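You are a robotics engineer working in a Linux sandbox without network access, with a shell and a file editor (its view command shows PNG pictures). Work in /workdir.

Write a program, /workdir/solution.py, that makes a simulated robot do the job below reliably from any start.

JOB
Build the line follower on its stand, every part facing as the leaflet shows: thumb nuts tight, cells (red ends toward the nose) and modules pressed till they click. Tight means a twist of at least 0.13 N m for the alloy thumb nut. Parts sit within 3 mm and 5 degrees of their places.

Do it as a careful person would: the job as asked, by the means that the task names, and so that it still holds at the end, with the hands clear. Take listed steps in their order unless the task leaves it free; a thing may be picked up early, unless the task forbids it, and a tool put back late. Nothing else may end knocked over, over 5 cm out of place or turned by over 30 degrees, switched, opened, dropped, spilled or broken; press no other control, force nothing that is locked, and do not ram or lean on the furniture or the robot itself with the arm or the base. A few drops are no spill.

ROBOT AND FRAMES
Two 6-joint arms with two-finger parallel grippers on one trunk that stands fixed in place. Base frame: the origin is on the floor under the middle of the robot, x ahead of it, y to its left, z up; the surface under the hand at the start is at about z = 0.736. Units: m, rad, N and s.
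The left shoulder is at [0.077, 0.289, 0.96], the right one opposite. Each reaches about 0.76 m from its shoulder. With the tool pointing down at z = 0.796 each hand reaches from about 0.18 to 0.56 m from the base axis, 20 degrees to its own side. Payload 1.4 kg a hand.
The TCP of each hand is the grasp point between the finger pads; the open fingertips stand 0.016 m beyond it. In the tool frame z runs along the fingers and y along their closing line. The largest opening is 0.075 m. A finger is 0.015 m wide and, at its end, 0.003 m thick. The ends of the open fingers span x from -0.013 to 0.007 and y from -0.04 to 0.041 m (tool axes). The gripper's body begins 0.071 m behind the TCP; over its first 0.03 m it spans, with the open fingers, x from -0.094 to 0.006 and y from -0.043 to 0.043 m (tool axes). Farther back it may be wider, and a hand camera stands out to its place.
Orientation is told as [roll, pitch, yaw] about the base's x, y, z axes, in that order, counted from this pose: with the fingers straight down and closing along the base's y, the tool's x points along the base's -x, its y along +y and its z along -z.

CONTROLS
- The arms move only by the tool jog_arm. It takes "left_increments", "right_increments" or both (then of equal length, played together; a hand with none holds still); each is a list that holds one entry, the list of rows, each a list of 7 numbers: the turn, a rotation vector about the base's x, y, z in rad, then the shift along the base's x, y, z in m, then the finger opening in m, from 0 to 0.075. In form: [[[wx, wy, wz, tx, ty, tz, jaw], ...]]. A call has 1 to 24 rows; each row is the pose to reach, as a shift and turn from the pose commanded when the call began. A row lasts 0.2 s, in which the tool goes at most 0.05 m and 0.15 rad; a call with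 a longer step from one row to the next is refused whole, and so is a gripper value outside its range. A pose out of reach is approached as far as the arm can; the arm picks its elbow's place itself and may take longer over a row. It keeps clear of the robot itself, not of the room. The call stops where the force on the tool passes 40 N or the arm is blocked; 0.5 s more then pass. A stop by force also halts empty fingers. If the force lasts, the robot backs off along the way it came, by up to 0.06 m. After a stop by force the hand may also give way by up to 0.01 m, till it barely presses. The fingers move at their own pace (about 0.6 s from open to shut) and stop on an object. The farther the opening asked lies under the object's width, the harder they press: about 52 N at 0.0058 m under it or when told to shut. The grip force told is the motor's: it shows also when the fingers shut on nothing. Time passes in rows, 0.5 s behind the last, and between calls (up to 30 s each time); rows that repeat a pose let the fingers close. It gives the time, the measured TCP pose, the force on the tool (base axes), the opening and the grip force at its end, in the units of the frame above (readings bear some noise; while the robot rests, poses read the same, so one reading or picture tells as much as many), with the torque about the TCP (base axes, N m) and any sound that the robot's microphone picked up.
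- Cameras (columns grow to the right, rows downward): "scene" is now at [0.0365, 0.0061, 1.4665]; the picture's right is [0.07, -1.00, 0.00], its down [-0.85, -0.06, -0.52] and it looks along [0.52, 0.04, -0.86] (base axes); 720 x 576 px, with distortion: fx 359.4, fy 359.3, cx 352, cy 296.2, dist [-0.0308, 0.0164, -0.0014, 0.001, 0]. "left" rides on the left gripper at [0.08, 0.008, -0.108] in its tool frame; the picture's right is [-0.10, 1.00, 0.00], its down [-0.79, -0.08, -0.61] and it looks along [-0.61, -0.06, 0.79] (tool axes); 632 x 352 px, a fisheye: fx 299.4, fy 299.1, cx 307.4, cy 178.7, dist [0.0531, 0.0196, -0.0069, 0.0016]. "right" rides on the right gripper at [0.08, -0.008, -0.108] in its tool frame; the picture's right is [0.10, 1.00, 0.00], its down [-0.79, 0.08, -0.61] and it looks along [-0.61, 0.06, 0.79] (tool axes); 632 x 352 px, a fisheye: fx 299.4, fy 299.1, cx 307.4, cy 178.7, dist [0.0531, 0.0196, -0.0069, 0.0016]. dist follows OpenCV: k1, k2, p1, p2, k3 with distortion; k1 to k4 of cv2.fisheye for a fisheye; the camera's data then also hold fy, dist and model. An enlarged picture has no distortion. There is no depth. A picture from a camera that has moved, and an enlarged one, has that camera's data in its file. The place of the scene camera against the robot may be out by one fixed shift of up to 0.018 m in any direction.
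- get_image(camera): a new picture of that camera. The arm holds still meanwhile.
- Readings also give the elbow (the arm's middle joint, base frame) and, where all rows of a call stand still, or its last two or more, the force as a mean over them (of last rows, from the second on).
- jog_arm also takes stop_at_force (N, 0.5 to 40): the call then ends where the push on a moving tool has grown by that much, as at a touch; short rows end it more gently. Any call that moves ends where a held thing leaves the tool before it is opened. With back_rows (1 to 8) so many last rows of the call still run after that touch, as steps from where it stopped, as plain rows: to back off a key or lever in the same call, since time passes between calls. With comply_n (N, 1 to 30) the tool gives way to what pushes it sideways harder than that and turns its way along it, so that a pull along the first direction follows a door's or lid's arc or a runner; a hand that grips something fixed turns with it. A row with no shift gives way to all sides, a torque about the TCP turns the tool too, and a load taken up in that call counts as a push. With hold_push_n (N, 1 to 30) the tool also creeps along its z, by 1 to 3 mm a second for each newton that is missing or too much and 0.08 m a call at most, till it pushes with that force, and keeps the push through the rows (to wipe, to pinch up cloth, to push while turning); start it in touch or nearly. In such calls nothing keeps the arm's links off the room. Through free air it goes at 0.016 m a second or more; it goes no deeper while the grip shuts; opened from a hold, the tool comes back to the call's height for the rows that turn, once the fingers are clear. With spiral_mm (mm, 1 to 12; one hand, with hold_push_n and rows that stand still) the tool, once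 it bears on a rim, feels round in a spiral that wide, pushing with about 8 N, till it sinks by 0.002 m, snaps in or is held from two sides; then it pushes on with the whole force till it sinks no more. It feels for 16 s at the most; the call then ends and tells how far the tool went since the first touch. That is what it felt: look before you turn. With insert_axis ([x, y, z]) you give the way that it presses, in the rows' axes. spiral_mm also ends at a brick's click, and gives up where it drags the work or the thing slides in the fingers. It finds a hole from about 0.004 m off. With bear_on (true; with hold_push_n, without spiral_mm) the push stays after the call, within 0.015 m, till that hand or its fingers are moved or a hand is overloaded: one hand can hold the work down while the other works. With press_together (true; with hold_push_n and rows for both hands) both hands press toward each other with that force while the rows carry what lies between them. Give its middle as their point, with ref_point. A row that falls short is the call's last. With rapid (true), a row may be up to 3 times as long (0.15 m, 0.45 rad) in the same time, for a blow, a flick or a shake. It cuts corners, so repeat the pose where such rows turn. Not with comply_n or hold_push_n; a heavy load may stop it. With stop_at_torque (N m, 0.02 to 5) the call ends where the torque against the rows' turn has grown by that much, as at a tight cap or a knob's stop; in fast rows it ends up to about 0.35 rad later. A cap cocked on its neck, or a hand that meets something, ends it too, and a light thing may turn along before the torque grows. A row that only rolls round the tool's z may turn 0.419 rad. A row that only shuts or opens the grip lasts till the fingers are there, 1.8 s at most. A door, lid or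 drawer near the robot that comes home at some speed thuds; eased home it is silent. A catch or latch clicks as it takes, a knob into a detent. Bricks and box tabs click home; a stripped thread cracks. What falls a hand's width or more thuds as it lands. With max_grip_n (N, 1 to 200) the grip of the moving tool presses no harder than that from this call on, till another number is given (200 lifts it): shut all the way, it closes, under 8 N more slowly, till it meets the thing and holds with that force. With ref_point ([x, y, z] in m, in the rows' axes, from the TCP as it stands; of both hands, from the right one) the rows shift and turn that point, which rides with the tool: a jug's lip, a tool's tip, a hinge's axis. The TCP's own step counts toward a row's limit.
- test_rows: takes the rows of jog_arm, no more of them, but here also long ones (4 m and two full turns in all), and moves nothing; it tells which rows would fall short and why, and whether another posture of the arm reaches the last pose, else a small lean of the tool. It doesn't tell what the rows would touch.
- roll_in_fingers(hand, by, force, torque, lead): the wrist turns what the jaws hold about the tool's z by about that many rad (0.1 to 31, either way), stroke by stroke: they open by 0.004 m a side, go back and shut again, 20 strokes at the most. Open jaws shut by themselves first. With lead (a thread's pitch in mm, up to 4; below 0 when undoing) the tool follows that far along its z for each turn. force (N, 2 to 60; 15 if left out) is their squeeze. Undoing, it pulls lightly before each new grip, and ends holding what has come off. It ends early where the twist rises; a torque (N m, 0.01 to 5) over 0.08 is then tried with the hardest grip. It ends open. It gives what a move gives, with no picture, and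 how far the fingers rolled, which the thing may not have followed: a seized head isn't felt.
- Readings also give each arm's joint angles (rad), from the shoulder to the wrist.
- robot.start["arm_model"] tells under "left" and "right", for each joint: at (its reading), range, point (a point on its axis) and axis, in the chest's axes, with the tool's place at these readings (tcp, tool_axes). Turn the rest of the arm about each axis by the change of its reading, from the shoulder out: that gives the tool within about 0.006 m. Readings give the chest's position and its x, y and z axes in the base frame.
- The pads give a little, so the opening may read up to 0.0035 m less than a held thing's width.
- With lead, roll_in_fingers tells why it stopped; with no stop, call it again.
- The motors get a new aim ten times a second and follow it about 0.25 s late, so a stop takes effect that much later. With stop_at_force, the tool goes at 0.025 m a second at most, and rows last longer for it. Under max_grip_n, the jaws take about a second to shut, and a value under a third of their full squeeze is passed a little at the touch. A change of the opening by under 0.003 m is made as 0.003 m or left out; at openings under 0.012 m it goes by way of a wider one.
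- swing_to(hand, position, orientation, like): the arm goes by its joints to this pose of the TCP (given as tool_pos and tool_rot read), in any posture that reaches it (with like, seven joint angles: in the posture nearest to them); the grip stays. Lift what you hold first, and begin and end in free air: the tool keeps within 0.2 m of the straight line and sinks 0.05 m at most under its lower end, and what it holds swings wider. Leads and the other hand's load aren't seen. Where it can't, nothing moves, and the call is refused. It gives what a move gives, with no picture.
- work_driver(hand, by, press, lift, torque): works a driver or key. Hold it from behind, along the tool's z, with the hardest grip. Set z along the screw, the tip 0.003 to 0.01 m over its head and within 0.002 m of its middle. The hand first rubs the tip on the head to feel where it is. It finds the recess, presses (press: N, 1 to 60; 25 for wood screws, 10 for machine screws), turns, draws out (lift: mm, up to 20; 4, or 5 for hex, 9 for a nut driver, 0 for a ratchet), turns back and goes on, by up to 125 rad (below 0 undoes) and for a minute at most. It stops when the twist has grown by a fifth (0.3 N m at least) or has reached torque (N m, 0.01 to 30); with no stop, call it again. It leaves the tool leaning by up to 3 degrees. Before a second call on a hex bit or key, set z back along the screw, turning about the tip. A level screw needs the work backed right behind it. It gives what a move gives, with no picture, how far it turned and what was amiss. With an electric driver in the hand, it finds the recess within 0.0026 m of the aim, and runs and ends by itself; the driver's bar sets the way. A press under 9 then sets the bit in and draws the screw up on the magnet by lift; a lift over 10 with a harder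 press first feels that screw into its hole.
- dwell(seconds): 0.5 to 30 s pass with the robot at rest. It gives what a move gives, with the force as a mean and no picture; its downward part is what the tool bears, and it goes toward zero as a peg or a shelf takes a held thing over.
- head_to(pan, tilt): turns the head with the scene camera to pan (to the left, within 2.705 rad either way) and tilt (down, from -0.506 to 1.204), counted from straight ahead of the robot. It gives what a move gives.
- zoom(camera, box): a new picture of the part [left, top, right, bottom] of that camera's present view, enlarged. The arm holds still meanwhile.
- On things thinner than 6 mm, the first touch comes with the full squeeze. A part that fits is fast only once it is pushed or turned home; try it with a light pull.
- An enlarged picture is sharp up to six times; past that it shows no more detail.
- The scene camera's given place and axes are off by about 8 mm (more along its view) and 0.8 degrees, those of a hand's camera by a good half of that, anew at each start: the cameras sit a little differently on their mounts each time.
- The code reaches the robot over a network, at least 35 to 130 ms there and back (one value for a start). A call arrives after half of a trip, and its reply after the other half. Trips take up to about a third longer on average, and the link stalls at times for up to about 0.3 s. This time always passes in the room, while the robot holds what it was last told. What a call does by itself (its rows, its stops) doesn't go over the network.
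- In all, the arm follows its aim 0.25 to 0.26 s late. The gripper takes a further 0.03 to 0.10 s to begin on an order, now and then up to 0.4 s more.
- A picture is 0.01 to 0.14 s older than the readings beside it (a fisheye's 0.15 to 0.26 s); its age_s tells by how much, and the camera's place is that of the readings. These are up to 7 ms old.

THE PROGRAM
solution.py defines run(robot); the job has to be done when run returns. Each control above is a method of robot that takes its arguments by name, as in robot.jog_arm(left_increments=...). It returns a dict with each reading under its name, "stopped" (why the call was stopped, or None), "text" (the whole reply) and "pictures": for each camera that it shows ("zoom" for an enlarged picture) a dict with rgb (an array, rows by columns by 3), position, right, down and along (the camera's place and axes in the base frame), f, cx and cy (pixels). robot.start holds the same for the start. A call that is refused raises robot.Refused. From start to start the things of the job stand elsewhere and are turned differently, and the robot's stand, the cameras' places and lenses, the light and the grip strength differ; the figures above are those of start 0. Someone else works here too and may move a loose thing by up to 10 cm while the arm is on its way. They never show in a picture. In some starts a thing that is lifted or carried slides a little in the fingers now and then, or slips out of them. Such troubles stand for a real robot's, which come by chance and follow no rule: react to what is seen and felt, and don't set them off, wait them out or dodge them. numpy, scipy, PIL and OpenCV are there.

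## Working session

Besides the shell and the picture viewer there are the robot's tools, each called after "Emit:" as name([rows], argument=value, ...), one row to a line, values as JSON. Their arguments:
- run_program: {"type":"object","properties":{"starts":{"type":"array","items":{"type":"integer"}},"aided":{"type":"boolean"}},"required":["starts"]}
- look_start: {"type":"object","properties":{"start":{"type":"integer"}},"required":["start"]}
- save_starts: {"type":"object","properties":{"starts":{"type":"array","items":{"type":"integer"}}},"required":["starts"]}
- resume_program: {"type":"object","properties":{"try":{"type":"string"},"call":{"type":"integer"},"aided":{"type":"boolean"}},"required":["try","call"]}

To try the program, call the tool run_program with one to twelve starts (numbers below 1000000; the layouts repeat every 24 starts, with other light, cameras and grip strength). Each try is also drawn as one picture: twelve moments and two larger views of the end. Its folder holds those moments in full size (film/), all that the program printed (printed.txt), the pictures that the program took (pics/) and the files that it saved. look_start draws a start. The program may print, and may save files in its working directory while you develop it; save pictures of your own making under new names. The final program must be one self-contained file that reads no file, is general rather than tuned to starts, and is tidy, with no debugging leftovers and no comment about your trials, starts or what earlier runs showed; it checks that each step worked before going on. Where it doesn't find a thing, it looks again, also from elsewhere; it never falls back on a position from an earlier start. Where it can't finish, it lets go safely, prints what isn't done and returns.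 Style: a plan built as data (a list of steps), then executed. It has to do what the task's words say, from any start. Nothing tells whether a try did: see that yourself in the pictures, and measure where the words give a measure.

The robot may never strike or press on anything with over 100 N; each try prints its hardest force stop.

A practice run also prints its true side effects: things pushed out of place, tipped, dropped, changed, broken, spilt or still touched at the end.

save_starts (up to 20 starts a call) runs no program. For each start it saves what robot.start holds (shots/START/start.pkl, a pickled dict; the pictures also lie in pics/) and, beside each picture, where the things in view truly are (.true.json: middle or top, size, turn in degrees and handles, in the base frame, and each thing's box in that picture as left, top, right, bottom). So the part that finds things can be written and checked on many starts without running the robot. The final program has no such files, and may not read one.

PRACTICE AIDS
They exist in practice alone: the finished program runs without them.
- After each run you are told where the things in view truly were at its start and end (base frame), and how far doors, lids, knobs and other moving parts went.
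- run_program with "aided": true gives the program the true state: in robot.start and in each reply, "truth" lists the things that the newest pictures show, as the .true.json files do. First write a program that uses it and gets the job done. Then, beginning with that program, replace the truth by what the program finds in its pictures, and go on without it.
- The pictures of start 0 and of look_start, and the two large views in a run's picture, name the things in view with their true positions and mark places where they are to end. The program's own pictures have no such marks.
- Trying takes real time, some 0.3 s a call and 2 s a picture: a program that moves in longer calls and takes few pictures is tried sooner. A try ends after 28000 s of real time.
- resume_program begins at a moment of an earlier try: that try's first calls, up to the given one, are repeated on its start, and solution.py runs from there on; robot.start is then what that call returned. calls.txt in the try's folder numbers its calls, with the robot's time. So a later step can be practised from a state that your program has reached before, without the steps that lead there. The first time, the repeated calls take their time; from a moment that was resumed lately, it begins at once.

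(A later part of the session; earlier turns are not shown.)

```bash
cd /workdir/dev; cat src/h_world.py src/i_search.py
```

```text
# ----------------------------------------------------------------------------
# What is known of the bench, and getting about above it
# ----------------------------------------------------------------------------

FOLDED = np.array([0.3, -0.5, 0.2, 1.4, 0, 0])
STRAY_HEIGHT = 0.02


@dataclass(eq=False)
class Part:
    kind: str
    pose: np.ndarray
    fitted: str = ""
    on_rest: bool = False
    on_chassis: bool = False
    thread: float = 0.0
    match: float = 1.0

    @property
    def solid(self):
        return SOLIDS[self.kind]

    @property
    def body(self):
        return self.solid, self.pose

    @property
    def middle(self):
        return apply(self.pose, self.solid.middle)

    @property
    def in_the_way(self):
        """Whether it has been left on the chassis or has fallen onto it."""
        return self.middle[2] > STRAY_HEIGHT and not (self.fitted or self.on_rest)


class Workshop:
    """The two hands and the parts that lie about or are fitted; a held part belongs to its hand."""

    def __init__(self, robot):
        self.robot, board = robot, find_board(robot)
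        self.hands = [Hand(robot, name, board) for name in ("left", "right")]
        self.fixtures = [(BENCH, np.eye(4)), (CHASSIS, np.eye(4))]
        self.room = [(WALLS, np.eye(4)), (PLINTH, inverse(board))]
        self.ground = Terrain(self.fixtures + self.room)
        self.parts = [Part(kind, pose, on_rest=True) for kind, pose in RESTS]
        self.lost = [Part(kind, None) for kind in LOOSE]
        self.working, self.hunches = None, []
        globals()['SHOP'] = self  #D

    def landmarks(self, without=None):
        return self.fixtures + [part.body
                                for part in self.parts if (part.fitted or part.on_rest) and part is not without]

    def clutter(self, without=None):
        return [part.body for part in self.parts if not (part.fitted or part.on_rest) and part is not without]

    def look(self, hand, point, width, without=None):
        """A view round a point, with its camera's pose corrected by the landmarks in it.

        The chassis has some play on its stand, so close views of it leave the bench out and count for more.
        """
        view, landmarks = hand.view(point, width), self.landmarks(without)
        close = int(width < 0.21
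                    and np.all(np.abs(point - CHASSIS.middle) < CHASSIS.high - CHASSIS.middle + [0, 0, 0.03]))
        others = landmarks[:close] + self.clutter(without) + self.room + ([without.body] if without else [])
        hand.orient(view, landmarks[close:], others, 8 if close else 1)
        if not hand.held: snap('look', view, self.landmarks(), self.clutter() + hand.bodies())  #D
        return view

    def terrain(self, without=None):
        return Terrain([part.body for part in self.parts if part is not without], self.ground)

    def other(self, hand):
        return self.hands[hand is self.hands[0]]

    def folded(self, hand):
        return FOLDED * [hand.side, 1, 1, 1, 1, 1]

    def headroom(self, hand, q, terrain):
        """How far a hand, its load and its arm stay from everything, with margins fit for travel."""
        calibration, other = hand.calibration, self.other(hand)
        tool, spine = calibration.modelled(q), arm_spine(calibration, q)
        points = [opened(FINGERTIPS[::3], hand.jaw), opened(FINGER_ROOTS[::3], hand.jaw), HAND_BODY[::2]]
        if hand.held:
            points.append(apply(hand.hold, skin(hand.held.solid, 0.015)))
        points = apply(tool, np.vstack(points))
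        theirs = np.vstack([arm_spine(other.calibration, other.q),
                            apply(other.pose, [[0, 0, -0.02], [0.08, 0, -0.11]])])
        ours = np.concatenate([spine, points[..., ::12, :]], axis=-2)
        apart = np.linalg.norm(ours[..., None, :] - theirs, axis=-1).min((-1, -2)) - 0.11
        return np.minimum.reduce([terrain.clearance(points, 14), points[..., 2].min(-1) - STRAY_HEIGHT, apart,
                                  terrain.clearance(spine, ARM_RADIUS + 10) - ARM_RADIUS * MM])

    def way_up(self, hand, q, terrain):
        """Joint angles, from these straight up until the hand is above its surroundings."""
        pose = hand.calibration.pose(q)
        path = np.array([q] + [hand.joints(shift(z=0.015 * k) @ pose) for k in range(1, 7)])
        possible = np.all((path > JOINT_LOW - [0, 0, 0.1, 0, 0, 0]) & (path < JOINT_HIGH), axis=1)
        path = path[:1 + np.cumprod(possible[1:]).sum()]
        clear = np.minimum(self.headroom(hand, path, terrain), 0.008)
        return list(path[:1 + np.argmax(clear - 1e-4 * np.arange(len(path)))])

    def route(self, hand, start, end, terrain):
        """The shortest clear one of many arched ways between two postures, as a function of the share gone."""
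        random, halfway = np.random.default_rng(0), (start + end) / 2
        lift = np.linalg.lstsq(jacobian(halfway, forward(halfway)[:3, 3])[3:, :4], UP, rcond=0.05)[0]
        bulges = [np.r_[lift * height, 0, 0] for height in np.arange(0, 0.2, 0.02)]
        bulges += [(self.folded(hand) - halfway) * random.random() * [0, 1, 1, 1, 1, 0]
                   + random.normal(0, 0.15, 6) for _ in range(200)]

        def way(bulge, shares):
            arch = np.sqrt(np.sin(np.pi * np.clip(shares, 0, 1))) * np.minimum(1, 8 * np.minimum(shares, 1 - shares))
            return start + np.outer(shares, end - start) + np.outer(arch, bulge)

        first, last = (self.headroom(hand, q, terrain) for q in (start, end))
        for bulge in sorted(bulges, key=norm):
            q = way(bulge, np.linspace(0, 1, 41))
            at = forward(q)[:, :3, 3]
            needed = np.minimum.reduce([first + 0.2 * np.linalg.norm(at - at[0], axis=1), np.full(len(q), 0.02),
                                        last + 0.2 * np.linalg.norm(at - at[-1], axis=1)]) - 0.003
            allowed = (np.all(q > np.minimum.reduce([JOINT_LOW, start, end]) - 1e-6)
                       and np.all(q < np.maximum.reduce([JOINT_HIGH, start, end]) + 1e-6))
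            if allowed and np.all(self.headroom(hand, q, terrain) > needed):
                return partial(way, bulge)
        raise Trouble(f"the {hand.hand} hand finds no clear way")

    def travel(self, hand, q):
        """Take a hand to a posture: up out of any nook, over, and down into the new one."""
        other = self.other(hand)
        if norm(other.q - self.folded(other)) > 0.3 and norm(q - self.folded(hand)) > 0.3:
            self.travel(other, self.folded(other))
        if self.working is not hand:
            self.working = hand
            hand.swing(hand.aim)
        terrain = self.terrain()
        near = difference(hand.calibration.pose(q), hand.pose)
        if norm(near[3:5]) < 0.004 and norm(near[:3]) < 0.06:
            path = hand.line(hand.calibration.pose(q), 0.012)
        else:
            up, down = self.way_up(hand, hand.q, terrain), self.way_up(hand, q, terrain)[::-1]
            way = self.route(hand, up[-1], down[0], terrain)
            shares = np.linspace(0, 1, 101)
            poses = forward(way(shares))
            steps = np.linalg.norm(difference(poses[1:], poses[:-1]).reshape(-1, 2, 3), axis=2) / [0.3, 0.06]
            gone = np.r_[0, np.cumsum(steps.max(1) + 1e-6)]
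            eased = (1 - np.cos(np.linspace(0, np.pi, int(1.3 * gone[-1]) + 4)[1:])) / 2
            path = [*up[1:], *way(np.interp(eased * gone[-1], gone, shares)), *down[len(down) == 1:]]
        reply = hand.follow(path, rapid=True)
        say('  travel', hand.hand, len(path), 'to', hand.pose[:3, 3] / MM, 'miss', fmt(difference(hand.pose, hand.calibration.pose(q))), reply['stopped'])  #D
        if reply["stopped"]:
            raise Trouble(f"the {hand.hand} hand was stopped on its way: {reply['stopped']}")

    def viewpoint(self, point, distance, hands, slant=0.0, shun=()):
        """A hand and a posture whose camera looks down on a point, from another side than the shunned places."""
        turns = np.array([rot_z(azimuth) @ rot_x(np.pi - tilt) @ rot_z(roll) @ rot_x(-0.42)
                          for azimuth in np.arange(12) * np.pi / 6 for tilt in np.radians([8, 20, 32, 44])
                          for roll in np.arange(12) * np.pi / 6])
        sights = turns @ rot_x(0.42)[:, 2]
        cameras = frame(turns, point - distance * sights)
        terrain, choices = self.terrain(), []
        for hand in hands:
            q = hand.calibration.rough_joints(cameras @ inverse(hand.mount))
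            cost = 3 * np.abs(np.arccos(-sights[:, 2]) - slant) + 0.15 * np.abs(q - hand.q).max(1) + strain(q)
            for place in shun:
                cost += 2 * np.exp(-np.sum((sights - unit(point - place)) ** 2, axis=1) / 0.4 ** 2)
            margin = 0.015 + 3 * np.sqrt(hand.calibration.doubt(hand.q)[5, 5])
            good = np.flatnonzero(strain(q) < 1)
            good = good[self.headroom(hand, q[good], terrain) > min(margin, 0.06)]
            choices += [(cost[k], hand, q[k]) for k in good]
        if not choices:
            raise Trouble("no camera can be brought to look there")
        return min(choices, key=lambda choice: choice[0])[1:]

    def go_and_see(self, point, slant, shun=()):
        """Bring a camera close over a point; gives its hand."""
        hand, q = self.viewpoint(point, 0.19, self.hands, slant, shun)
        self.travel(hand, q)
        return hand
# ----------------------------------------------------------------------------
# Searching for parts
# ----------------------------------------------------------------------------

SEARCH_GRID = np.mgrid[-0.58:0.585:0.01, -0.34:0.285:0.01, 0:0.005:0.01][..., 0].transpose(1, 2, 0)
SURVEY_DISTANCE = 0.29


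def credible(found, view, known):
    """A nut has no telling colour, so it has to show its outline and must not be a known one seen again.

    Tipped over and seen from the side, it also has to show its flutes, as any two straight edges would fit it.
    """
    if found.kind in MAIN_COLOURS:
        return True
    eye, axis = view.pose[:3, 3], found.pose[:3, 2]
    sight = unit(apply(found.pose, SOLIDS[found.kind].middle) - eye)
    again = any(part.kind == found.kind and norm(np.cross(sight, part.middle - eye)) < 0.009 for part in known)
    sidelong = abs(axis[2]) < 0.97 and abs(axis @ sight) < 0.75
    return found.match > 0.35 and not again and (not sidelong or fluting(view, found.pose) > 1.6)


def study(shop, hand, place, kinds, width, part=None):
    """Take a close view of a place and tell what lies there; a known part is first tried where it should be."""
    view = hand.view(place, width)
    others = shop.landmarks(part) + [known.body for known in shop.parts if known is not part and not known.fitted
                                     and not known.on_rest] + hand.bodies()
    scale = max(2, round(view.f * MM / norm(place - view.pose[:3, 3])))
    novelty, terrain = Novelty(view, others, scale, 15), shop.terrain(part)
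    expected = part and confirm(novelty, others, part.kind, part.pose, terrain)
    findings = [expected] if part else []
    if not (part and part.on_rest and expected.match > 0.48):
        findings += identify(novelty, others, place, kinds, terrain)
    findings = [found for found in findings if credible(found, view, set(shop.parts) - {part})]
    for found in findings[:2]:
        findings += [confirm(novelty, others, found.kind, pose, terrain) for pose in overturned(found.kind, found.pose)]
    certain = {found.kind for found in findings if found.sound and found.match > SURE}
    findings = [found for found in findings if found.sound or found.kind not in certain]
    best = max(findings, key=lambda found: found.worth * (1.06 if found is expected else 1), default=None)
    say('study', place / MM, [(f.kind[:4], int(np.degrees(np.arccos(np.clip(f.pose[2, 2], -1, 1)))), int(max(f.evidence, -9999)), int(f.area), round(float(f.match), 2)) for f in ([best] + findings[:3] if best else [])])  #D
    snap('study', view, [(SOLIDS[best.kind], best.pose)] if best else others, others)  #D
    if not (best and best.sound):
        shop.hunches += [best] if best and best.kind in MAIN_COLOURS and min(best.match, best.shown) > 0.52 else []
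        fair = part and best and expected.match > 0.48 and expected.shown > 0.4
        best = expected if fair and expected.worth > 0.6 * best.worth else None
    if best is None:
        return None
    if best.kind == "buzzer":
        best.pose = turned_buzzer(view, best.pose, others, (part or best).pose)
    return best


def turned_buzzer(view, pose, others, earlier):
    """A buzzer looks alike after a quarter turn but for its strips; if they do not show, the earlier pose decides."""
    across, along = strip_gap(view, pose, others)
    say('strips', across, along)  #D
    wrong = across > along + 0.06 if across else along < 0.04 if along else abs(pose[:3, 0] @ earlier[:3, 0]) < 0.7
    return pose @ frame(rot_z(np.pi / 2)) if wrong else pose


def take_stock(shop, hand, view):
    """Find lost parts where they last were or among what stands out in a wide view; gives the cells that it covers."""
    novelty = Novelty(view, shop.landmarks() + shop.clutter() + shop.room + hand.bodies(), 2, 8)

    def in_sight(points):
        x, y, z = np.moveaxis(apply(inverse(view.pose), points), -1, 0)
        return (np.abs(x) < 0.85 * z) & (y > -1.4 * z) & (np.linalg.norm(points - view.pose[:3, 3], axis=-1) < 0.42)

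    strayed = [part for part in shop.lost if part.pose is not None]
    for part in strayed:
        if in_sight(part.middle):
            regain(shop, study(shop, hand, part.middle, [], part.solid.span + 0.06, part))
    for _, spot in novelty.spots({MAIN_COLOURS[part.kind] for part in strayed if part.kind in MAIN_COLOURS})[:16]:
        known = any(np.min(np.linalg.norm(apply(part.pose, outer_points(part.kind))[:, :2] - spot[:2], axis=1)) < 0.009
                    for part in shop.parts)
        if shop.lost and in_sight(spot) and not known:
            kinds = {part.kind for part in shop.lost + shop.parts if not (part.fitted or part.on_rest)}
            regain(shop, study(shop, hand, spot, sorted(kinds), 0.1 if kinds <= set(LOOSE) else 0.2))
    for spot in novelty.glints()[:3]:
        fallen = [part for part in strayed if part in shop.lost and part.middle[2] > STRAY_HEIGHT]
        if in_sight(spot) and any(part.kind == "thumb nut" for part in fallen):
            regain(shop, study(shop, hand, spot, ["thumb nut"], 0.1))
    open_ground = cv2.erode((novelty.depth > 0.15).astype(np.uint8), np.ones((9, 9))) > 0
    pixels = view.project(SEARCH_GRID + [0, 0, 0.005])
    at = tuple(np.clip(pixels / 2, 0, np.array(novelty.shape[::-1]) - 1).astype(int).T[::-1].transpose(0, 2, 1))
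    unhidden = np.linalg.norm(novelty.points[at] - SEARCH_GRID, axis=-1) < 0.03
    return view.inside(pixels, 10) & open_ground[at] & unhidden & in_sight(SEARCH_GRID)


def survey(shop, hand, q, point):
    hand.jaw = 0.015
    shop.travel(hand, q)
    view = shop.look(hand, point, 0.66)
    if not view.oriented and len(hand.calibration.sightings) < 3:
        return np.zeros(SEARCH_GRID.shape[:2], bool)
    return take_stock(shop, hand, view)


def search(shop, first_views=()):
    """Look, from ever new places, where lost parts are likeliest to be, until all are found.

    In the end a fair sighting has to do for a sure one; every part is looked at again before it is gripped.
    """
    free = within_reach(SEARCH_GRID) & (Terrain([], shop.ground).height(SEARCH_GRID) < 0.01)
    x, y = SEARCH_GRID[..., 0], SEARCH_GRID[..., 1]
    hope = np.where((np.abs(x) < 0.51) & (y > -0.29) & (y < 0.18), 1.0, 0.15)
    for part in shop.lost:
        if part.pose is not None:
            hope += 20 * np.exp(-np.sum((SEARCH_GRID - part.middle)[..., :2] ** 2, axis=-1) / 0.11 ** 2)
    hope, cameras, shop.hunches = hope * free, [], []
    for hand, point in first_views:
        hope[survey(shop, hand, shop.viewpoint(point, SURVEY_DISTANCE, [hand])[1], point)] *= 0.05
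    for turn in range(16):
        if not shop.lost:
            return
        point = SEARCH_GRID[np.unravel_index(np.argmax(cv2.GaussianBlur(hope, (0, 0), 5) * free), hope.shape)]
        hope *= 1 - 0.5 * np.exp(-np.sum((SEARCH_GRID - point) ** 2, axis=-1) / 0.06 ** 2)
        try:
            hand, q = shop.viewpoint(point, SURVEY_DISTANCE - 0.05 * (turn > 5), shop.hands, 0.4 * (turn > 5), cameras)
        except Trouble:
            continue
        hope[survey(shop, hand, q, point)] *= 0.05
        cameras = cameras[-3:] + [hand.camera[:3, 3]]
    for hunch in sorted(shop.hunches, key=lambda hunch: -hunch.match):
        if any(part.kind == hunch.kind for part in shop.lost):
            regain(shop, hunch)


def lose(shop, part):
    if part in shop.parts:
        shop.parts.remove(part)
    shop.lost.append(Part(part.kind, part.pose))


def regain(shop, found):
    """A finding takes the place of a lost part of its kind, or else of one that was seen less surely.

    Only a part that has gone astray can lie on top of other things.
    """
    if found is None:
        return
    on_bench = apply(found.pose, SOLIDS[found.kind].corners)[:, 2].min() < 0.006
    missing = [part for part in shop.lost if part.kind == found.kind and (on_bench or part.pose is not None)]
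    doubtful = [part for part in shop.parts if part.kind == found.kind and on_bench and part.match < found.match - 0.1]
    for stock, rivals in ((shop.lost, missing), (shop.parts, doubtful)):
        if rivals:
            stock.remove(min(rivals, key=lambda part: part.match))
            shop.parts.append(Part(found.kind, found.pose, match=found.match))
            return


def locate(shop, hand, part, guesses, seat=None):
    """Find a part on the chassis from guesses of its pose; tells whether it shows.

    One view tells little of its distance, so if it seems to be below its seat, it is in truth that much nearer.
    """
    others = [known.body for known in shop.parts if known is not part] + shop.fixtures
    view = shop.look(hand, part.middle, max(0.13, part.solid.span + 0.04), part)
    others += hand.bodies(view.pose @ inverse(hand.mount))
    fits = [(fit_edges([view], [(part.solid, start)], others, part.middle, stiffness(1.5 * DEG, MM), (12, 6, 3),
                       spacing=4), start)
            for start in guesses]
    fit, start = max(fits, key=lambda item: item[0].match)
    say('  located', part.kind, fit.match, fmt(twist_of(fit.motion @ start @ inverse(guesses[0]), part.middle)))  #D
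    snap('located', view, [(part.solid, fit.motion @ start)], others)  #D
    if fit.match > 0.4:
        part.pose = fit.motion @ start
        sight = part.middle - view.pose[:3, 3]
        sunk = 0.0 if seat is None else max(0.0, (apply(seat, part.solid.middle) - part.middle)[2])
        part.pose = shift(*sunk * sight / sight[2]) @ part.pose
    return fit.match > 0.4


def check_on(shop, hand, part):
    """Look at a part that a hand hovers over; it counts as lost if it is not there."""
    wide = shop.look(hand, part.middle, 0.4)
    if part.on_chassis and locate(shop, hand, part, [part.pose]):
        return
    kinds = sorted({other.kind for other in [part, *shop.lost]})
    found = study(shop, hand, part.middle, kinds, max(0.11, part.solid.span + 0.05), part)
    if not found or found.kind != part.kind:
        lose(shop, part)
        take_stock(shop, hand, wide)
        raise Trouble(f"the {part.kind} is no longer where it was")
    part.pose, part.match = found.pose, 1.0
```

```bash
cd /workdir/dev; ./L 066_start13 200 | awk '/=== STEP 11/,/=== STEP 12/' | grep -v nudge | head -120
```

```text
[658 1285s] === STEP 11 controller
[658 1285s] start controller 23.33 right width 38.0 54.0 skew 0.0 along [0.62 0.16 -0.76] tip [-8.04 0. 5.03] 145
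[659 1293s] travel right 15 to [446.67 45.28 23.45] miss [-1.44 0.22 0.04 -0.76 -4.13 -14.59] None
[660 1293s] look 0.9 94 [0.12 -0.06 -0.03 0.63 -0.04 0.88]
[661 1293s] study [464.89 55.6 -5.89] [('cont', 177, 1293, 668, 0.66), ('cont', 177, 1293, 668, 0.66), ('cont', 177, 1293, 667, 0.66), ('cont', 177, 1226, 674, 0.55)]
[661 1293s] found off by [0.04 -0.16 -1.86 0.65 0.84 0.17]
[662 1296s] at grip [-2.02 -0.75 0.09 1.58 -6.62 -3.5]
[666 1301s] settled [0.21 -0.14 -0.17 0.4 0.99 2.49] [-0.21 4.07 -2.15]
[667 1302s] gripped 0.0 of 38.0 40.4
[667 1302s] TROUBLE the fingers have missed the controller
[668 1304s] start controller 23.37 right width 38.0 54.0 skew 0.0 along [0.49 0.12 -0.86] tip [-5.48 0. 4.17] 145
[669 1312s] travel right 18 to [453.79 45.82 26.94] miss [-1.3 0.18 -0.22 0.97 -5.12 -13.75] None
[670 1312s] look 0.42 46 [0. 0. 0. 0. 0. 0.]
[671 1312s] study [465.73 55.86 -5.67] [('cont', 177, -1694, 803, 0.0), ('cont', 177, -1694, 803, 0.0)]
[672 1312s] study [465.73 55.86 -5.67] [('cont', 177, -1712, 816, 0.0), ('cont', 177, -1712, 816, 0.0)]
[673 1312s] study [434.91 178.69 -5.] []
[674 1312s] study [581.2 30.03 -5.] [('cont', 161, 1470, 1281, 0.41), ('cont', 161, 1470, 1281, 0.41), ('cont', 160, 1389, 1276, 0.4), ('cont', 172, 1342, 1267, 0.39)]
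[675 1312s] study [354.08 131.9 7.] [('line', 138, 183, 158, 0.39), ('line', 138, 183, 158, 0.39), ('line', 138, 171, 146, 0.26), ('line', 138, 153, 132, 0.19)]
[676 1312s] study [434.55 53.24 -5.] []
[676 1312s] TROUBLE the controller is no longer where it was
[678 1328s] travel right 5 to [410.66 35.22 168.55] miss [0.28 0.32 -0.13 -0.45 0.1 1.85] None
[679 1328s] look 0.91 128 [-0.03 0.03 -0.02 -0.52 -0.11 -0.19]
[680 1328s] study [465.73 55.86 -5.67] [('cont', 177, -2129, 911, 0.0), ('cont', 177, -2129, 911, 0.0)]
[681 1328s] study [582.62 29.55 -5.] [('cont', 177, 1215, 925, 0.38), ('cont', 177, 1215, 925, 0.38), ('cont', 177, 1191, 949, 0.39), ('cont', 144, 1192, 939, 0.35)]
[682 1338s] travel right 5 to [272.05 33.51 159.76] miss [-0.28 -0.24 0.66 -3.13 -0.77 -1.3] None
[683 1338s] look 0.82 222 [-0.03 0.15 0.1 -1.57 -0.35 -0.44]
[684 1338s] study [465.73 55.86 -5.67] [('cont', 177, -2878, 1256, 0.0), ('cont', 177, -2878, 1256, 0.0)]
[685 1338s] study [578.69 30.73 -5.] [('cont', 178, 2359, 1561, 0.61), ('cont', 178, 2359, 1561, 0.61), ('cont', 89, 1824, 1449, 0.43), ('cont', 176, 1775, 1582, 0.43)]
[685 1338s] start controller inf left width 18.0 0.0 skew -40.0 along [0.01 -0.01 1.] tip [0. -1. 4.3] 145
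[685 1338s] rake controller 8.77 right [-0.38 0.92 0.] along [0.74 0.2 -0.64] closing [-0.53 0.75 -0.38] [9.95 -24.02 3.7]
[686 1355s] travel right 22 to [585.64 8.92 30.02] miss [-1.15 0.36 -0.03 -1.63 -3.01 -14.35] None
[687 1355s] look 0.04 0 [0. 0. 0. 0. 0. 0.]
[688 1355s] study [588.41 38.93 1.03] [('cont', 177, 182, 426, 0.19), ('cont', 178, -149, 466, 0.12), ('cont', 177, 182, 426, 0.19), ('cont', 145, 139, 423, 0.1)]
[689 1355s] study [588.41 38.93 1.03] [('cont', 178, -153, 471, 0.12), ('cont', 178, -153, 471, 0.12)]
[690 1355s] study [573.55 19.86 -5.] [('line', 179, 179, 280, 0.13), ('line', 179, 179, 280, 0.13), ('cont', 145, 177, 424, 0.11), ('cont', 177, 152, 434, 0.16)]
[690 1355s] TROUBLE the controller is no longer where it was
[692 1368s] travel right 18 to [509.07 25.86 149.38] miss [-1.43 0.54 0.43 -1.87 -1.11 -11.48] None
[693 1368s] look 0.8 99 [-0.04 0. -0. -0.17 -0.2 -0.1]
[694 1368s] study [588.41 38.93 1.03] [('cont', 177, 847, 934, 0.26), ('cont', 177, 847, 934, 0.26)]
[695 1368s] study [584.3 29.28 -5.] [('cont', 156, 920, 933, 0.22), ('cont', 156, 920, 933, 0.22), ('cont', 167, 767, 949, 0.29), ('cont', 147, 860, 883, 0.22)]
[696 1376s] travel right 5 to [384.34 27.97 150.75] miss [-1.14 -0.23 0.19 -3.71 -0.53 -9.3] None
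[697 1376s] look 0.8 127 [0.04 0.08 0.05 -1.57 0.23 -0.06]
[698 1376s] study [588.41 38.93 1.03] [('cont', 178, 1715, 1282, 0.56), ('cont', 178, 1715, 1282, 0.56)]
[698 1376s] start controller inf left width 18.0 0.0 skew -40.0 along [0.03 -0. 1.] tip [0. -1. 4.3] 145
[698 1376s] rake controller 12.97 right [-0.71 0.71 0.] along [0.59 0.59 -0.54] closing [-0.8 0.42 -0.42] [12.73 -12.73 4.58]
[699 1389s] travel right 18 to [591.25 14.69 37.27] miss [-0.62 0.2 -0.02 -0.81 -1.95 -10.88] None
[700 1389s] look 0.79 54 [-0.03 0.02 0. -0.13 -0.02 -0.19]
[701 1389s] study [588.23 38.27 5.4] [('cont', 177, 315, 415, 0.37), ('cont', 178, -118, 516, 0.06), ('cont', 177, 315, 415, 0.37), ('cont', 145, 206, 407, 0.15)]
[702 1389s] study [588.23 38.27 5.4] [('cont', 178, -178, 531, 0.06), ('cont', 178, -178, 531, 0.06)]
[703 1389s] study [578.47 19.34 -5.] [('cont', 177, 304, 416, 0.36), ('cont', 177, 304, 416, 0.36), ('cont', 169, 233, 385, 0.21), ('cont', 154, 268, 435, 0.1)]
[703 1389s] TROUBLE the controller is no longer where it was
[704 1398s] TRUTH
[704 1398s] done 11 113 s 46 calls
[704 1398s] === STEP 12 range sensor
```

```bash
cd /workdir; cat dev/M; cat dev/C; ls runs/066_start8 | grep -E "s07(0[0-9]|1[0-9]|2[0-4])" ; ls runs/066_start13 | grep -E "s06(5[89]|6[0-9]|7[0-9])"; cat dev/src/c_kit.py
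```

```text
#!/usr/bin/env python
# M run cols size call[_tag]...   (run/call selects another run)
import os,sys;os.chdir('/workdir/dev');sys.path.insert(0,'.')
from lib import *
run,cols,size=sys.argv[1],int(sys.argv[2]),int(sys.argv[3]);ims=[]
for a in sys.argv[4:]:
    r,_,a=a.rpartition('/');r=r or run;n,_,t=a.partition('_');n=int(n);f=open(folder(r)+'/snaps.pkl','rb');S=[]
    try:
        while True:
            x=loads(f)
            if x[0]==n and x[1].startswith(t): S.append(x)
            if x[0]>n: break
    except EOFError: pass
    shop,hand,p=stored(r,n)
    for _,tag,pose,bodies,others in S[-1:] or [(n,'raw',hand.camera,shop.landmarks(),hand.bodies())]:
        im=cv2.resize(overlay(View(p,pose),bodies,others,1,gain=120/(p['rgb'].mean()+5),spacing=4),(size,size),interpolation=cv2.INTER_AREA);cv2.putText(im,f'{n} {tag}',(3,14),0,.5,(0,255,255),1);ims.append(im)
while len(ims)%cols: ims.append(ims[0]*0)
cv2.imwrite('/workdir/pics/m1.png',np.vstack([np.hstack(ims[i:i+cols]) for i in range(0,len(ims),cols)]))
#!/usr/bin/env python
# C run half call[_tag]...  cropped round the held/first body, raw beside overlay
import os,sys;os.chdir('/workdir/dev');sys.path.insert(0,'.')
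from lib import *
run,half=sys.argv[1],int(sys.argv[2]);ims=[]
for a in sys.argv[3:]:
    r,_,a=a.rpartition('/');r=r or run;n,_,t=a.partition('_');n=int(n);f=open(folder(r)+'/snaps.pkl','rb');S=[]
    try:
        while True:
            x=loads(f)
            if x[0]==n and x[1].startswith(t): S.append(x)
            if x[0]>n: break
    except EOFError: pass
    shop,hand,p=stored(r,n)
    _,tag,pose,bodies,others=S[-1];v=View(p,pose);g=120/(p['rgb'].mean()+5)
    c=v.project(apply(bodies[0][1],bodies[0][0].middle)[None]);c=np.clip(np.ravel(c[0])[:2],half,632-half).astype(int)
    k=3;o=overlay(v,bodies,others,k,gain=g,spacing=4);raw=cv2.resize(np.clip(p['rgb'][...,::-1]*g,0,255).astype(np.uint8),None,fx=k,fy=k,interpolation=cv2.INTER_CUBIC)
    cr=[cv2.resize(i[k*(c[1]-half):k*(c[1]+half),k*(c[0]-half):k*(c[0]+half)],(480,480),interpolation=cv2.INTER_AREA) for i in (raw,o)]
    cv2.putText(cr[0],f'{n} {tag}',(3,14),0,.5,(0,255,255),1);ims.append(np.vstack(cr))
cv2.imwrite('/workdir/pics/m1.png',np.hstack(ims))
# ----------------------------------------------------------------------------
# The kit (mm). The board's frame has its origin under the middle of the chassis,
# x toward the tail, y away from the robot and z up from the board's top.
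# ----------------------------------------------------------------------------

BOARD_LOW, BOARD_HIGH = np.array([-428.5, -129.8]) * MM, np.array([430.7, 359.2]) * MM
TABLE = -12 * MM
PLATE = 24
SOCKET_BASE = 2.5
SOCKETS = {"line sensor": (11, 18), "range sensor": (11, 24), "buzzer": (11, 13),
           "driver": (15.2, 20), "controller": (15.2, 38)}
SIDES = (-1, 1)


def over_board(points):
    return np.all((points[..., :2] > BOARD_LOW) & (points[..., :2] < BOARD_HIGH), axis=-1)


def socket(kind, x, y, z):
    spacing, length = SOCKETS[kind]
    rows = [block(x + side * spacing / 2, y, 2.54, length, z, z + SOCKET_BASE, "black") for side in SIDES]
    return rows + [block(x, y, spacing - 3.7, 0.7 * length, z, z + 6, "black")]


def stud(x, low, high):
    return [rod("z", x, 0, 2.5, low, high - 0.8, "steel", sides=12),
            rod("z", x, 0, 2.5, high - 0.8, high, "white", sides=12, taper=0.68)]


def chassis():
    z = PLATE
    pieces = [block(-98, 0, 72, 92, z - 4, z, "grey"), block(16, 0, 156, 72, z - 4, z, "grey"),
              block(114, 0, 40, 119.6, z - 4, z, "grey"), *socket("range sensor", -78.1, 0, z), *stud(114, z, 66)]
    for x in (-48, 72):
        pieces += [rod("z", x, 0, 6.55, z, 54, "brass", sides=6, phase=np.pi / 6), *stud(x, 54, 68)]
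    for side in SIDES:
        y = 17.5 * side
        pieces += [*socket("line sensor", -114.1, 29 * side, z),
                   block(-22.6, y, 2.9, 15.8, z, z + 16.9, "red"), block(46.6, y, 2.9, 15.8, z, z + 16.9, "black"),
                   block(12, y, 50, 8, z, z + 1.9, "black"),
                   block(-32.3, y + 0.8, 8, 1.85, z, z + 0.2, "pink"),
                   block(-32.3, y + 0.8, 1.85, 8, z, z + 0.2, "pink"),
                   block(114, 6.35 * side, 33.8, 2.4, z, z + 12.3, "grey"),
                   block(114, 60.9 * side, 33.8, 1.9, z, z + 7.5, "grey")]
        for other in SIDES:
            pieces += [block(x, y + 11.1 * other, 5.8, 2.8, z, z + 11.9, "black") for x in (-12, 36)]
            pieces += [block(114 + 15 * other, 34 * side, 3.9, 43.9, z, z + 14.3, "grey"),
                       block(114 + 11.25 * other, 4.3 * side, 3.3, 6.3, z, z + 30.8, "grey")]
    return pieces


def leaflet():
    foot = np.array([157.5, 5.3])
    up, back = np.array([0.497, 0.868]) * 283, np.array([0.868, -0.497]) * 2
    return prism("x", [foot, foot + back, foot + back + up, foot + up], -209.2, 211, "white")


def bench():
    """The board with all that is fixed to it."""
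    middle, size = (BOARD_LOW + BOARD_HIGH) / 2 / MM, (BOARD_HIGH - BOARD_LOW) / MM
    pieces = [block(*middle, *size, -12, 0, "wood"), block(0, 7, 1260, 785, -40, -12, "table", edges=False),
              leaflet(), block(1, -114, 120, 16, 0, 0.3, "white"),
              block(-72, 0, 76, 80, 0, PLATE - 4, "cream"), block(98, 0, 64, 80, 0, PLATE - 4, "cream")]
    for side in SIDES:
        pieces += [block(x, 39.8 * side, 17.4, 6.4, 0, 27.8, "cream") for x in (-52.9, 84.7)]
        pieces += [block(-394, -20 + 22 * side, 32, 7.8, 0, 12, "wood"),
                   block(271.2 + 40 * side, 65, 8, 44, 0, 12, "wood")]
        pieces += [block(x + 15.7 * side, 24.8, 6.6, 43, 0, 26.7, "cream") for x in (-317.1, -217.1)]
        pieces += [block(x, -70 + 11.1 * side, 6, 2.8, 0, 6.2, "cream") for x in (-338.5, -298.5, -228.5, -188.5)]
    return pieces + [block(x, 24.8, 31, 43, 0, 20, "cream") for x in (-317.1, -217.1)]


def drive_unit():
    """Its origin is on the axis at the motor's inner end; the wheel lies toward -y."""
    return [rod("y", 0, 0, 12.3, -4.5, 0, "black"), rod("y", 0, 0, 12.3, -30.4, -4.5, "white"),
            rod("y", 0, 0, 12.3, -50.6, -30.4, "yellow"),
            rod("y", 0, 0, 2, -57.5, -50.6, "steel", sides=8, edges=False),
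            rod("y", 0, 0, 30.05, -61.5, -57.5, "black", sides=36, taper=0.962),
            rod("y", 0, 0, 30.05, -61.5, -65.5, "black", sides=36, taper=0.962),
            rod("y", 0, 0, 25, -65.52, -57.48, "yellow", sides=36)]


def clamp_bar():
    return [block(0, 0, 18, 84, 0, 6, "red"), rod("z", 0, 0, 3.3, -0.02, 6.02, "maroon", sides=16)]


def thumb_nut():
    return [rod("z", 0, 0, 8.75, 3, 12, "steel"), rod("z", 0, 0, 5.55, 0, 3, "steel"),
            rod("z", 0, 0, 2.75, -0.02, 12.02, "bore", sides=16)]


def cell():
    return [rod("x", 0, 0, 9, -23.6, 32.5, "green"), rod("x", 0, 0, 9, -31.3, -23.6, "red"),
            rod("x", 0, 0, 3.9, -33, -31.3, "steel", sides=12)]


def deck():
    return [block(0, 0, 148, 58, 0, 3, "white"), block(0, 0, 110, 20, 0.02, 1, "white", edges=False),
            *[rod("z", 60 * side, 0, 3.2, -0.02, 3.02, "bore", sides=16) for side in SIDES],
            *socket("buzzer", -31, 0, 3), *socket("driver", -2, 0, 3), *socket("controller", 29, 0, 3),
            prism("z", [(-71.2, -20.8), (-62, -26.8), (-62, -14.8)], 3, 3.05, "red"),
            block(-55.5, -20.8, 13, 4.8, 3, 3.05, "red")]


def module(kind, width, length, colour):
    """A circuit board, 8.5 to 10.1 mm high, on two socket strips."""
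    spacing, strip = SOCKETS[kind]
    return [block(0, 0, width, length, 8.5, 10.1, colour),
            *[block(side * spacing / 2, 0, 2.54, strip, 0, 8.5, "black") for side in SIDES]]


def line_sensor():
    return [*module("line sensor", 16, 24, "purple"), block(0, 0, 7, 9, 10.1, 14.1, "black"),
            *[block(0, 8.6 * side, 5, 2, 10.1, 11.3, "white") for side in SIDES]]


def controller():
    return [*module("controller", 18, 45, "blue"), block(0, 3.1, 8.6, 8.6, 10.1, 11.1, "black"),
            block(0, 14.4, 4, 3, 10.1, 12.1, "white"), block(0, -19.5, 8, 8, 10.1, 13.6, "steel")]


def driver():
    return [*module("driver", 20, 28, "red"), block(0, -4, 8, 7, 10.1, 11.2, "black"),
            block(0, 9.1, 16, 7, 10.1, 18, "green")]


def buzzer():
    return [*module("buzzer", 16, 16, "orange"), rod("z", 0, 0, 6, 10.1, 18.1, "black"),
            rod("z", 0, 0, 1, 18.1, 18.2, "white", sides=8)]


def range_sensor():
    return [*module("range sensor", 16, 28, "teal"), block(3.9, 0, 1.6, 45, 10.1, 30.9, "teal"),
            *[rod("x", 13 * side, 20.5, 8, -8.2, 3.1, "steel") for side in SIDES]]


SOLIDS = {"drive unit": Solid(drive_unit()), "clamp bar": Solid(clamp_bar()), "thumb nut": Solid(thumb_nut()),
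          "cell": Solid(cell()), "deck": Solid(deck()), "buzzer": Solid(buzzer()), "driver": Solid(driver()),
          "controller": Solid(controller()), "range sensor": Solid(range_sensor()), "line sensor": Solid(line_sensor())}
BENCH, CHASSIS = Solid(bench()), Solid(chassis())

# The parts that wait on rests of the bench, and where the rests hold them.
RESTS = [("drive unit", shift(-0.2171, 0.0504, 0.0325)), ("drive unit", shift(-0.3171, 0.0504, 0.0325)),
         ("clamp bar", shift(-0.394, -0.020, 0.012)), ("deck", shift(0.2712, 0.065, 0.012))]


LOOSE = ["cell"] * 2 + ["thumb nut"] * 3 + ["line sensor"] * 2 + ["buzzer", "driver", "controller", "range sensor"]
WEIGHTS = {"drive unit": 0.7, "cell": 0.45, "deck": 0.35}


def spins(axis, count):
    return frame(rot_axis(axis, np.arange(count) * 2 * np.pi / count))


# The motions that leave a part looking and working the same.
SYMMETRIES = {kind: spins(2, 1) for kind in SOLIDS} | {
    "thumb nut": spins(2, 24), "cell": spins(0, 36), "drive unit": spins(1, 36),
    "line sensor": spins(2, 2), "buzzer": spins(2, 2),
    "clamp bar": np.vstack([spins(2, 2), spins(2, 2) @ frame(rot_y(np.pi), (0, 0, 0.006))])}


def overturned(kind, pose):
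    """The poses in which a part looks almost the same: a nut's collar shows little."""
    return [pose @ frame(rot_x(np.pi), (0, 0, 0.012))] if kind == "thumb nut" else []


@cache
def stances(kind):
    """The turns in which a part can lie on a flat top, each with whether it lies there firmly."""
    solid = SOLIDS[kind]
    masses = [ConvexHull(piece.corners).volume for piece in solid.pieces]
    corners = solid.corners - np.average([piece.corners.mean(0) for piece in solid.pieces], axis=0, weights=masses)
    around = rot_z(np.arange(24) * np.pi / 12)
    slack = (0.12 if len(SYMMETRIES[kind]) > 4 else 0.01) * MM
    downs, found = [], []
    for down in sorted(ConvexHull(corners).equations[:, :3], key=lambda down: np.max(corners @ down)):
        R = rot_between(down, -UP)
        heights = [-np.min(corners @ R.T @ (around @ rot_x(tip)[2]).T, axis=0).max() for tip in np.arange(21) * DEG]
        known = any(np.max(SYMMETRIES[kind][:, :3, :3] @ other @ down) > np.cos(9 * DEG) for other in downs)
        if not known and min(heights[:9]) > heights[0] - slack:
            downs.append(down)
            found.append((R, min(heights) > heights[0] - slack))
    return found


def headings(kind, R, spacing):
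    """A stance turned about the vertical in even steps, as far as that makes a difference."""
    same = sum(norm(R @ S[:3, :3] @ R.T @ UP - UP) < 0.01 for S in SYMMETRIES[kind])
    return rot_z(np.arange(0, 2 * np.pi / same - 0.01, spacing)) @ R


def settled(kind, R):
    """The turn that a part takes on when it is left to itself on a flat top."""
    ups = np.array([S[:3, :3] @ stance[2] for stance, _ in stances(kind) for S in SYMMETRIES[kind]])
    return rot_between(R @ ups[np.argmax(ups @ R[2])], UP) @ R


# Sections of a finger: z, the span of x, and the span of y outward from the pad (tool axes).
FINGER = [(16, -4.5, 3, 0.5, 2.3), (14.7, -6, 6.2, -0.05, 2.75), (-12, -28, 6.2, 0.45, 7.55),
          (-26.3, -40, 6.4, 1.5, 13.35), (-47.7, -62.7, 6.6, 2.8, 22.1), (-53.8, -86, 6.6, 3.75, 24.8),
          (-62.8, -93.6, 6.6, 5, 24.6)]


def gripper(opening):
    """The fingers and the body of a hand; only the front of the fingers has edges to be fitted."""
    def ring(side, z, x0, x1, y0, y1):
        return [(x, side * (y + opening / MM / 2), z) for x, y in ((x0, y0), (x1, y0), (x1, y1), (x0, y1))]
    return Solid([Piece(np.array(ring(side, *a) + ring(side, *b)) * MM, "finger", edges=b[0] > -50)
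                  for side in SIDES for a, b in zip(FINGER, FINGER[1:])]
                 + [block(-45, 0, 96, 96, -100, -58, "finger", edges=False),
                    block(-44, 0, 62, 62, -200, -100, "finger", edges=False)])
```

```bash
cd /workdir/dev; ./C 066_start8 170 709 716 719 664 && echo ok
```

```text
ok
```

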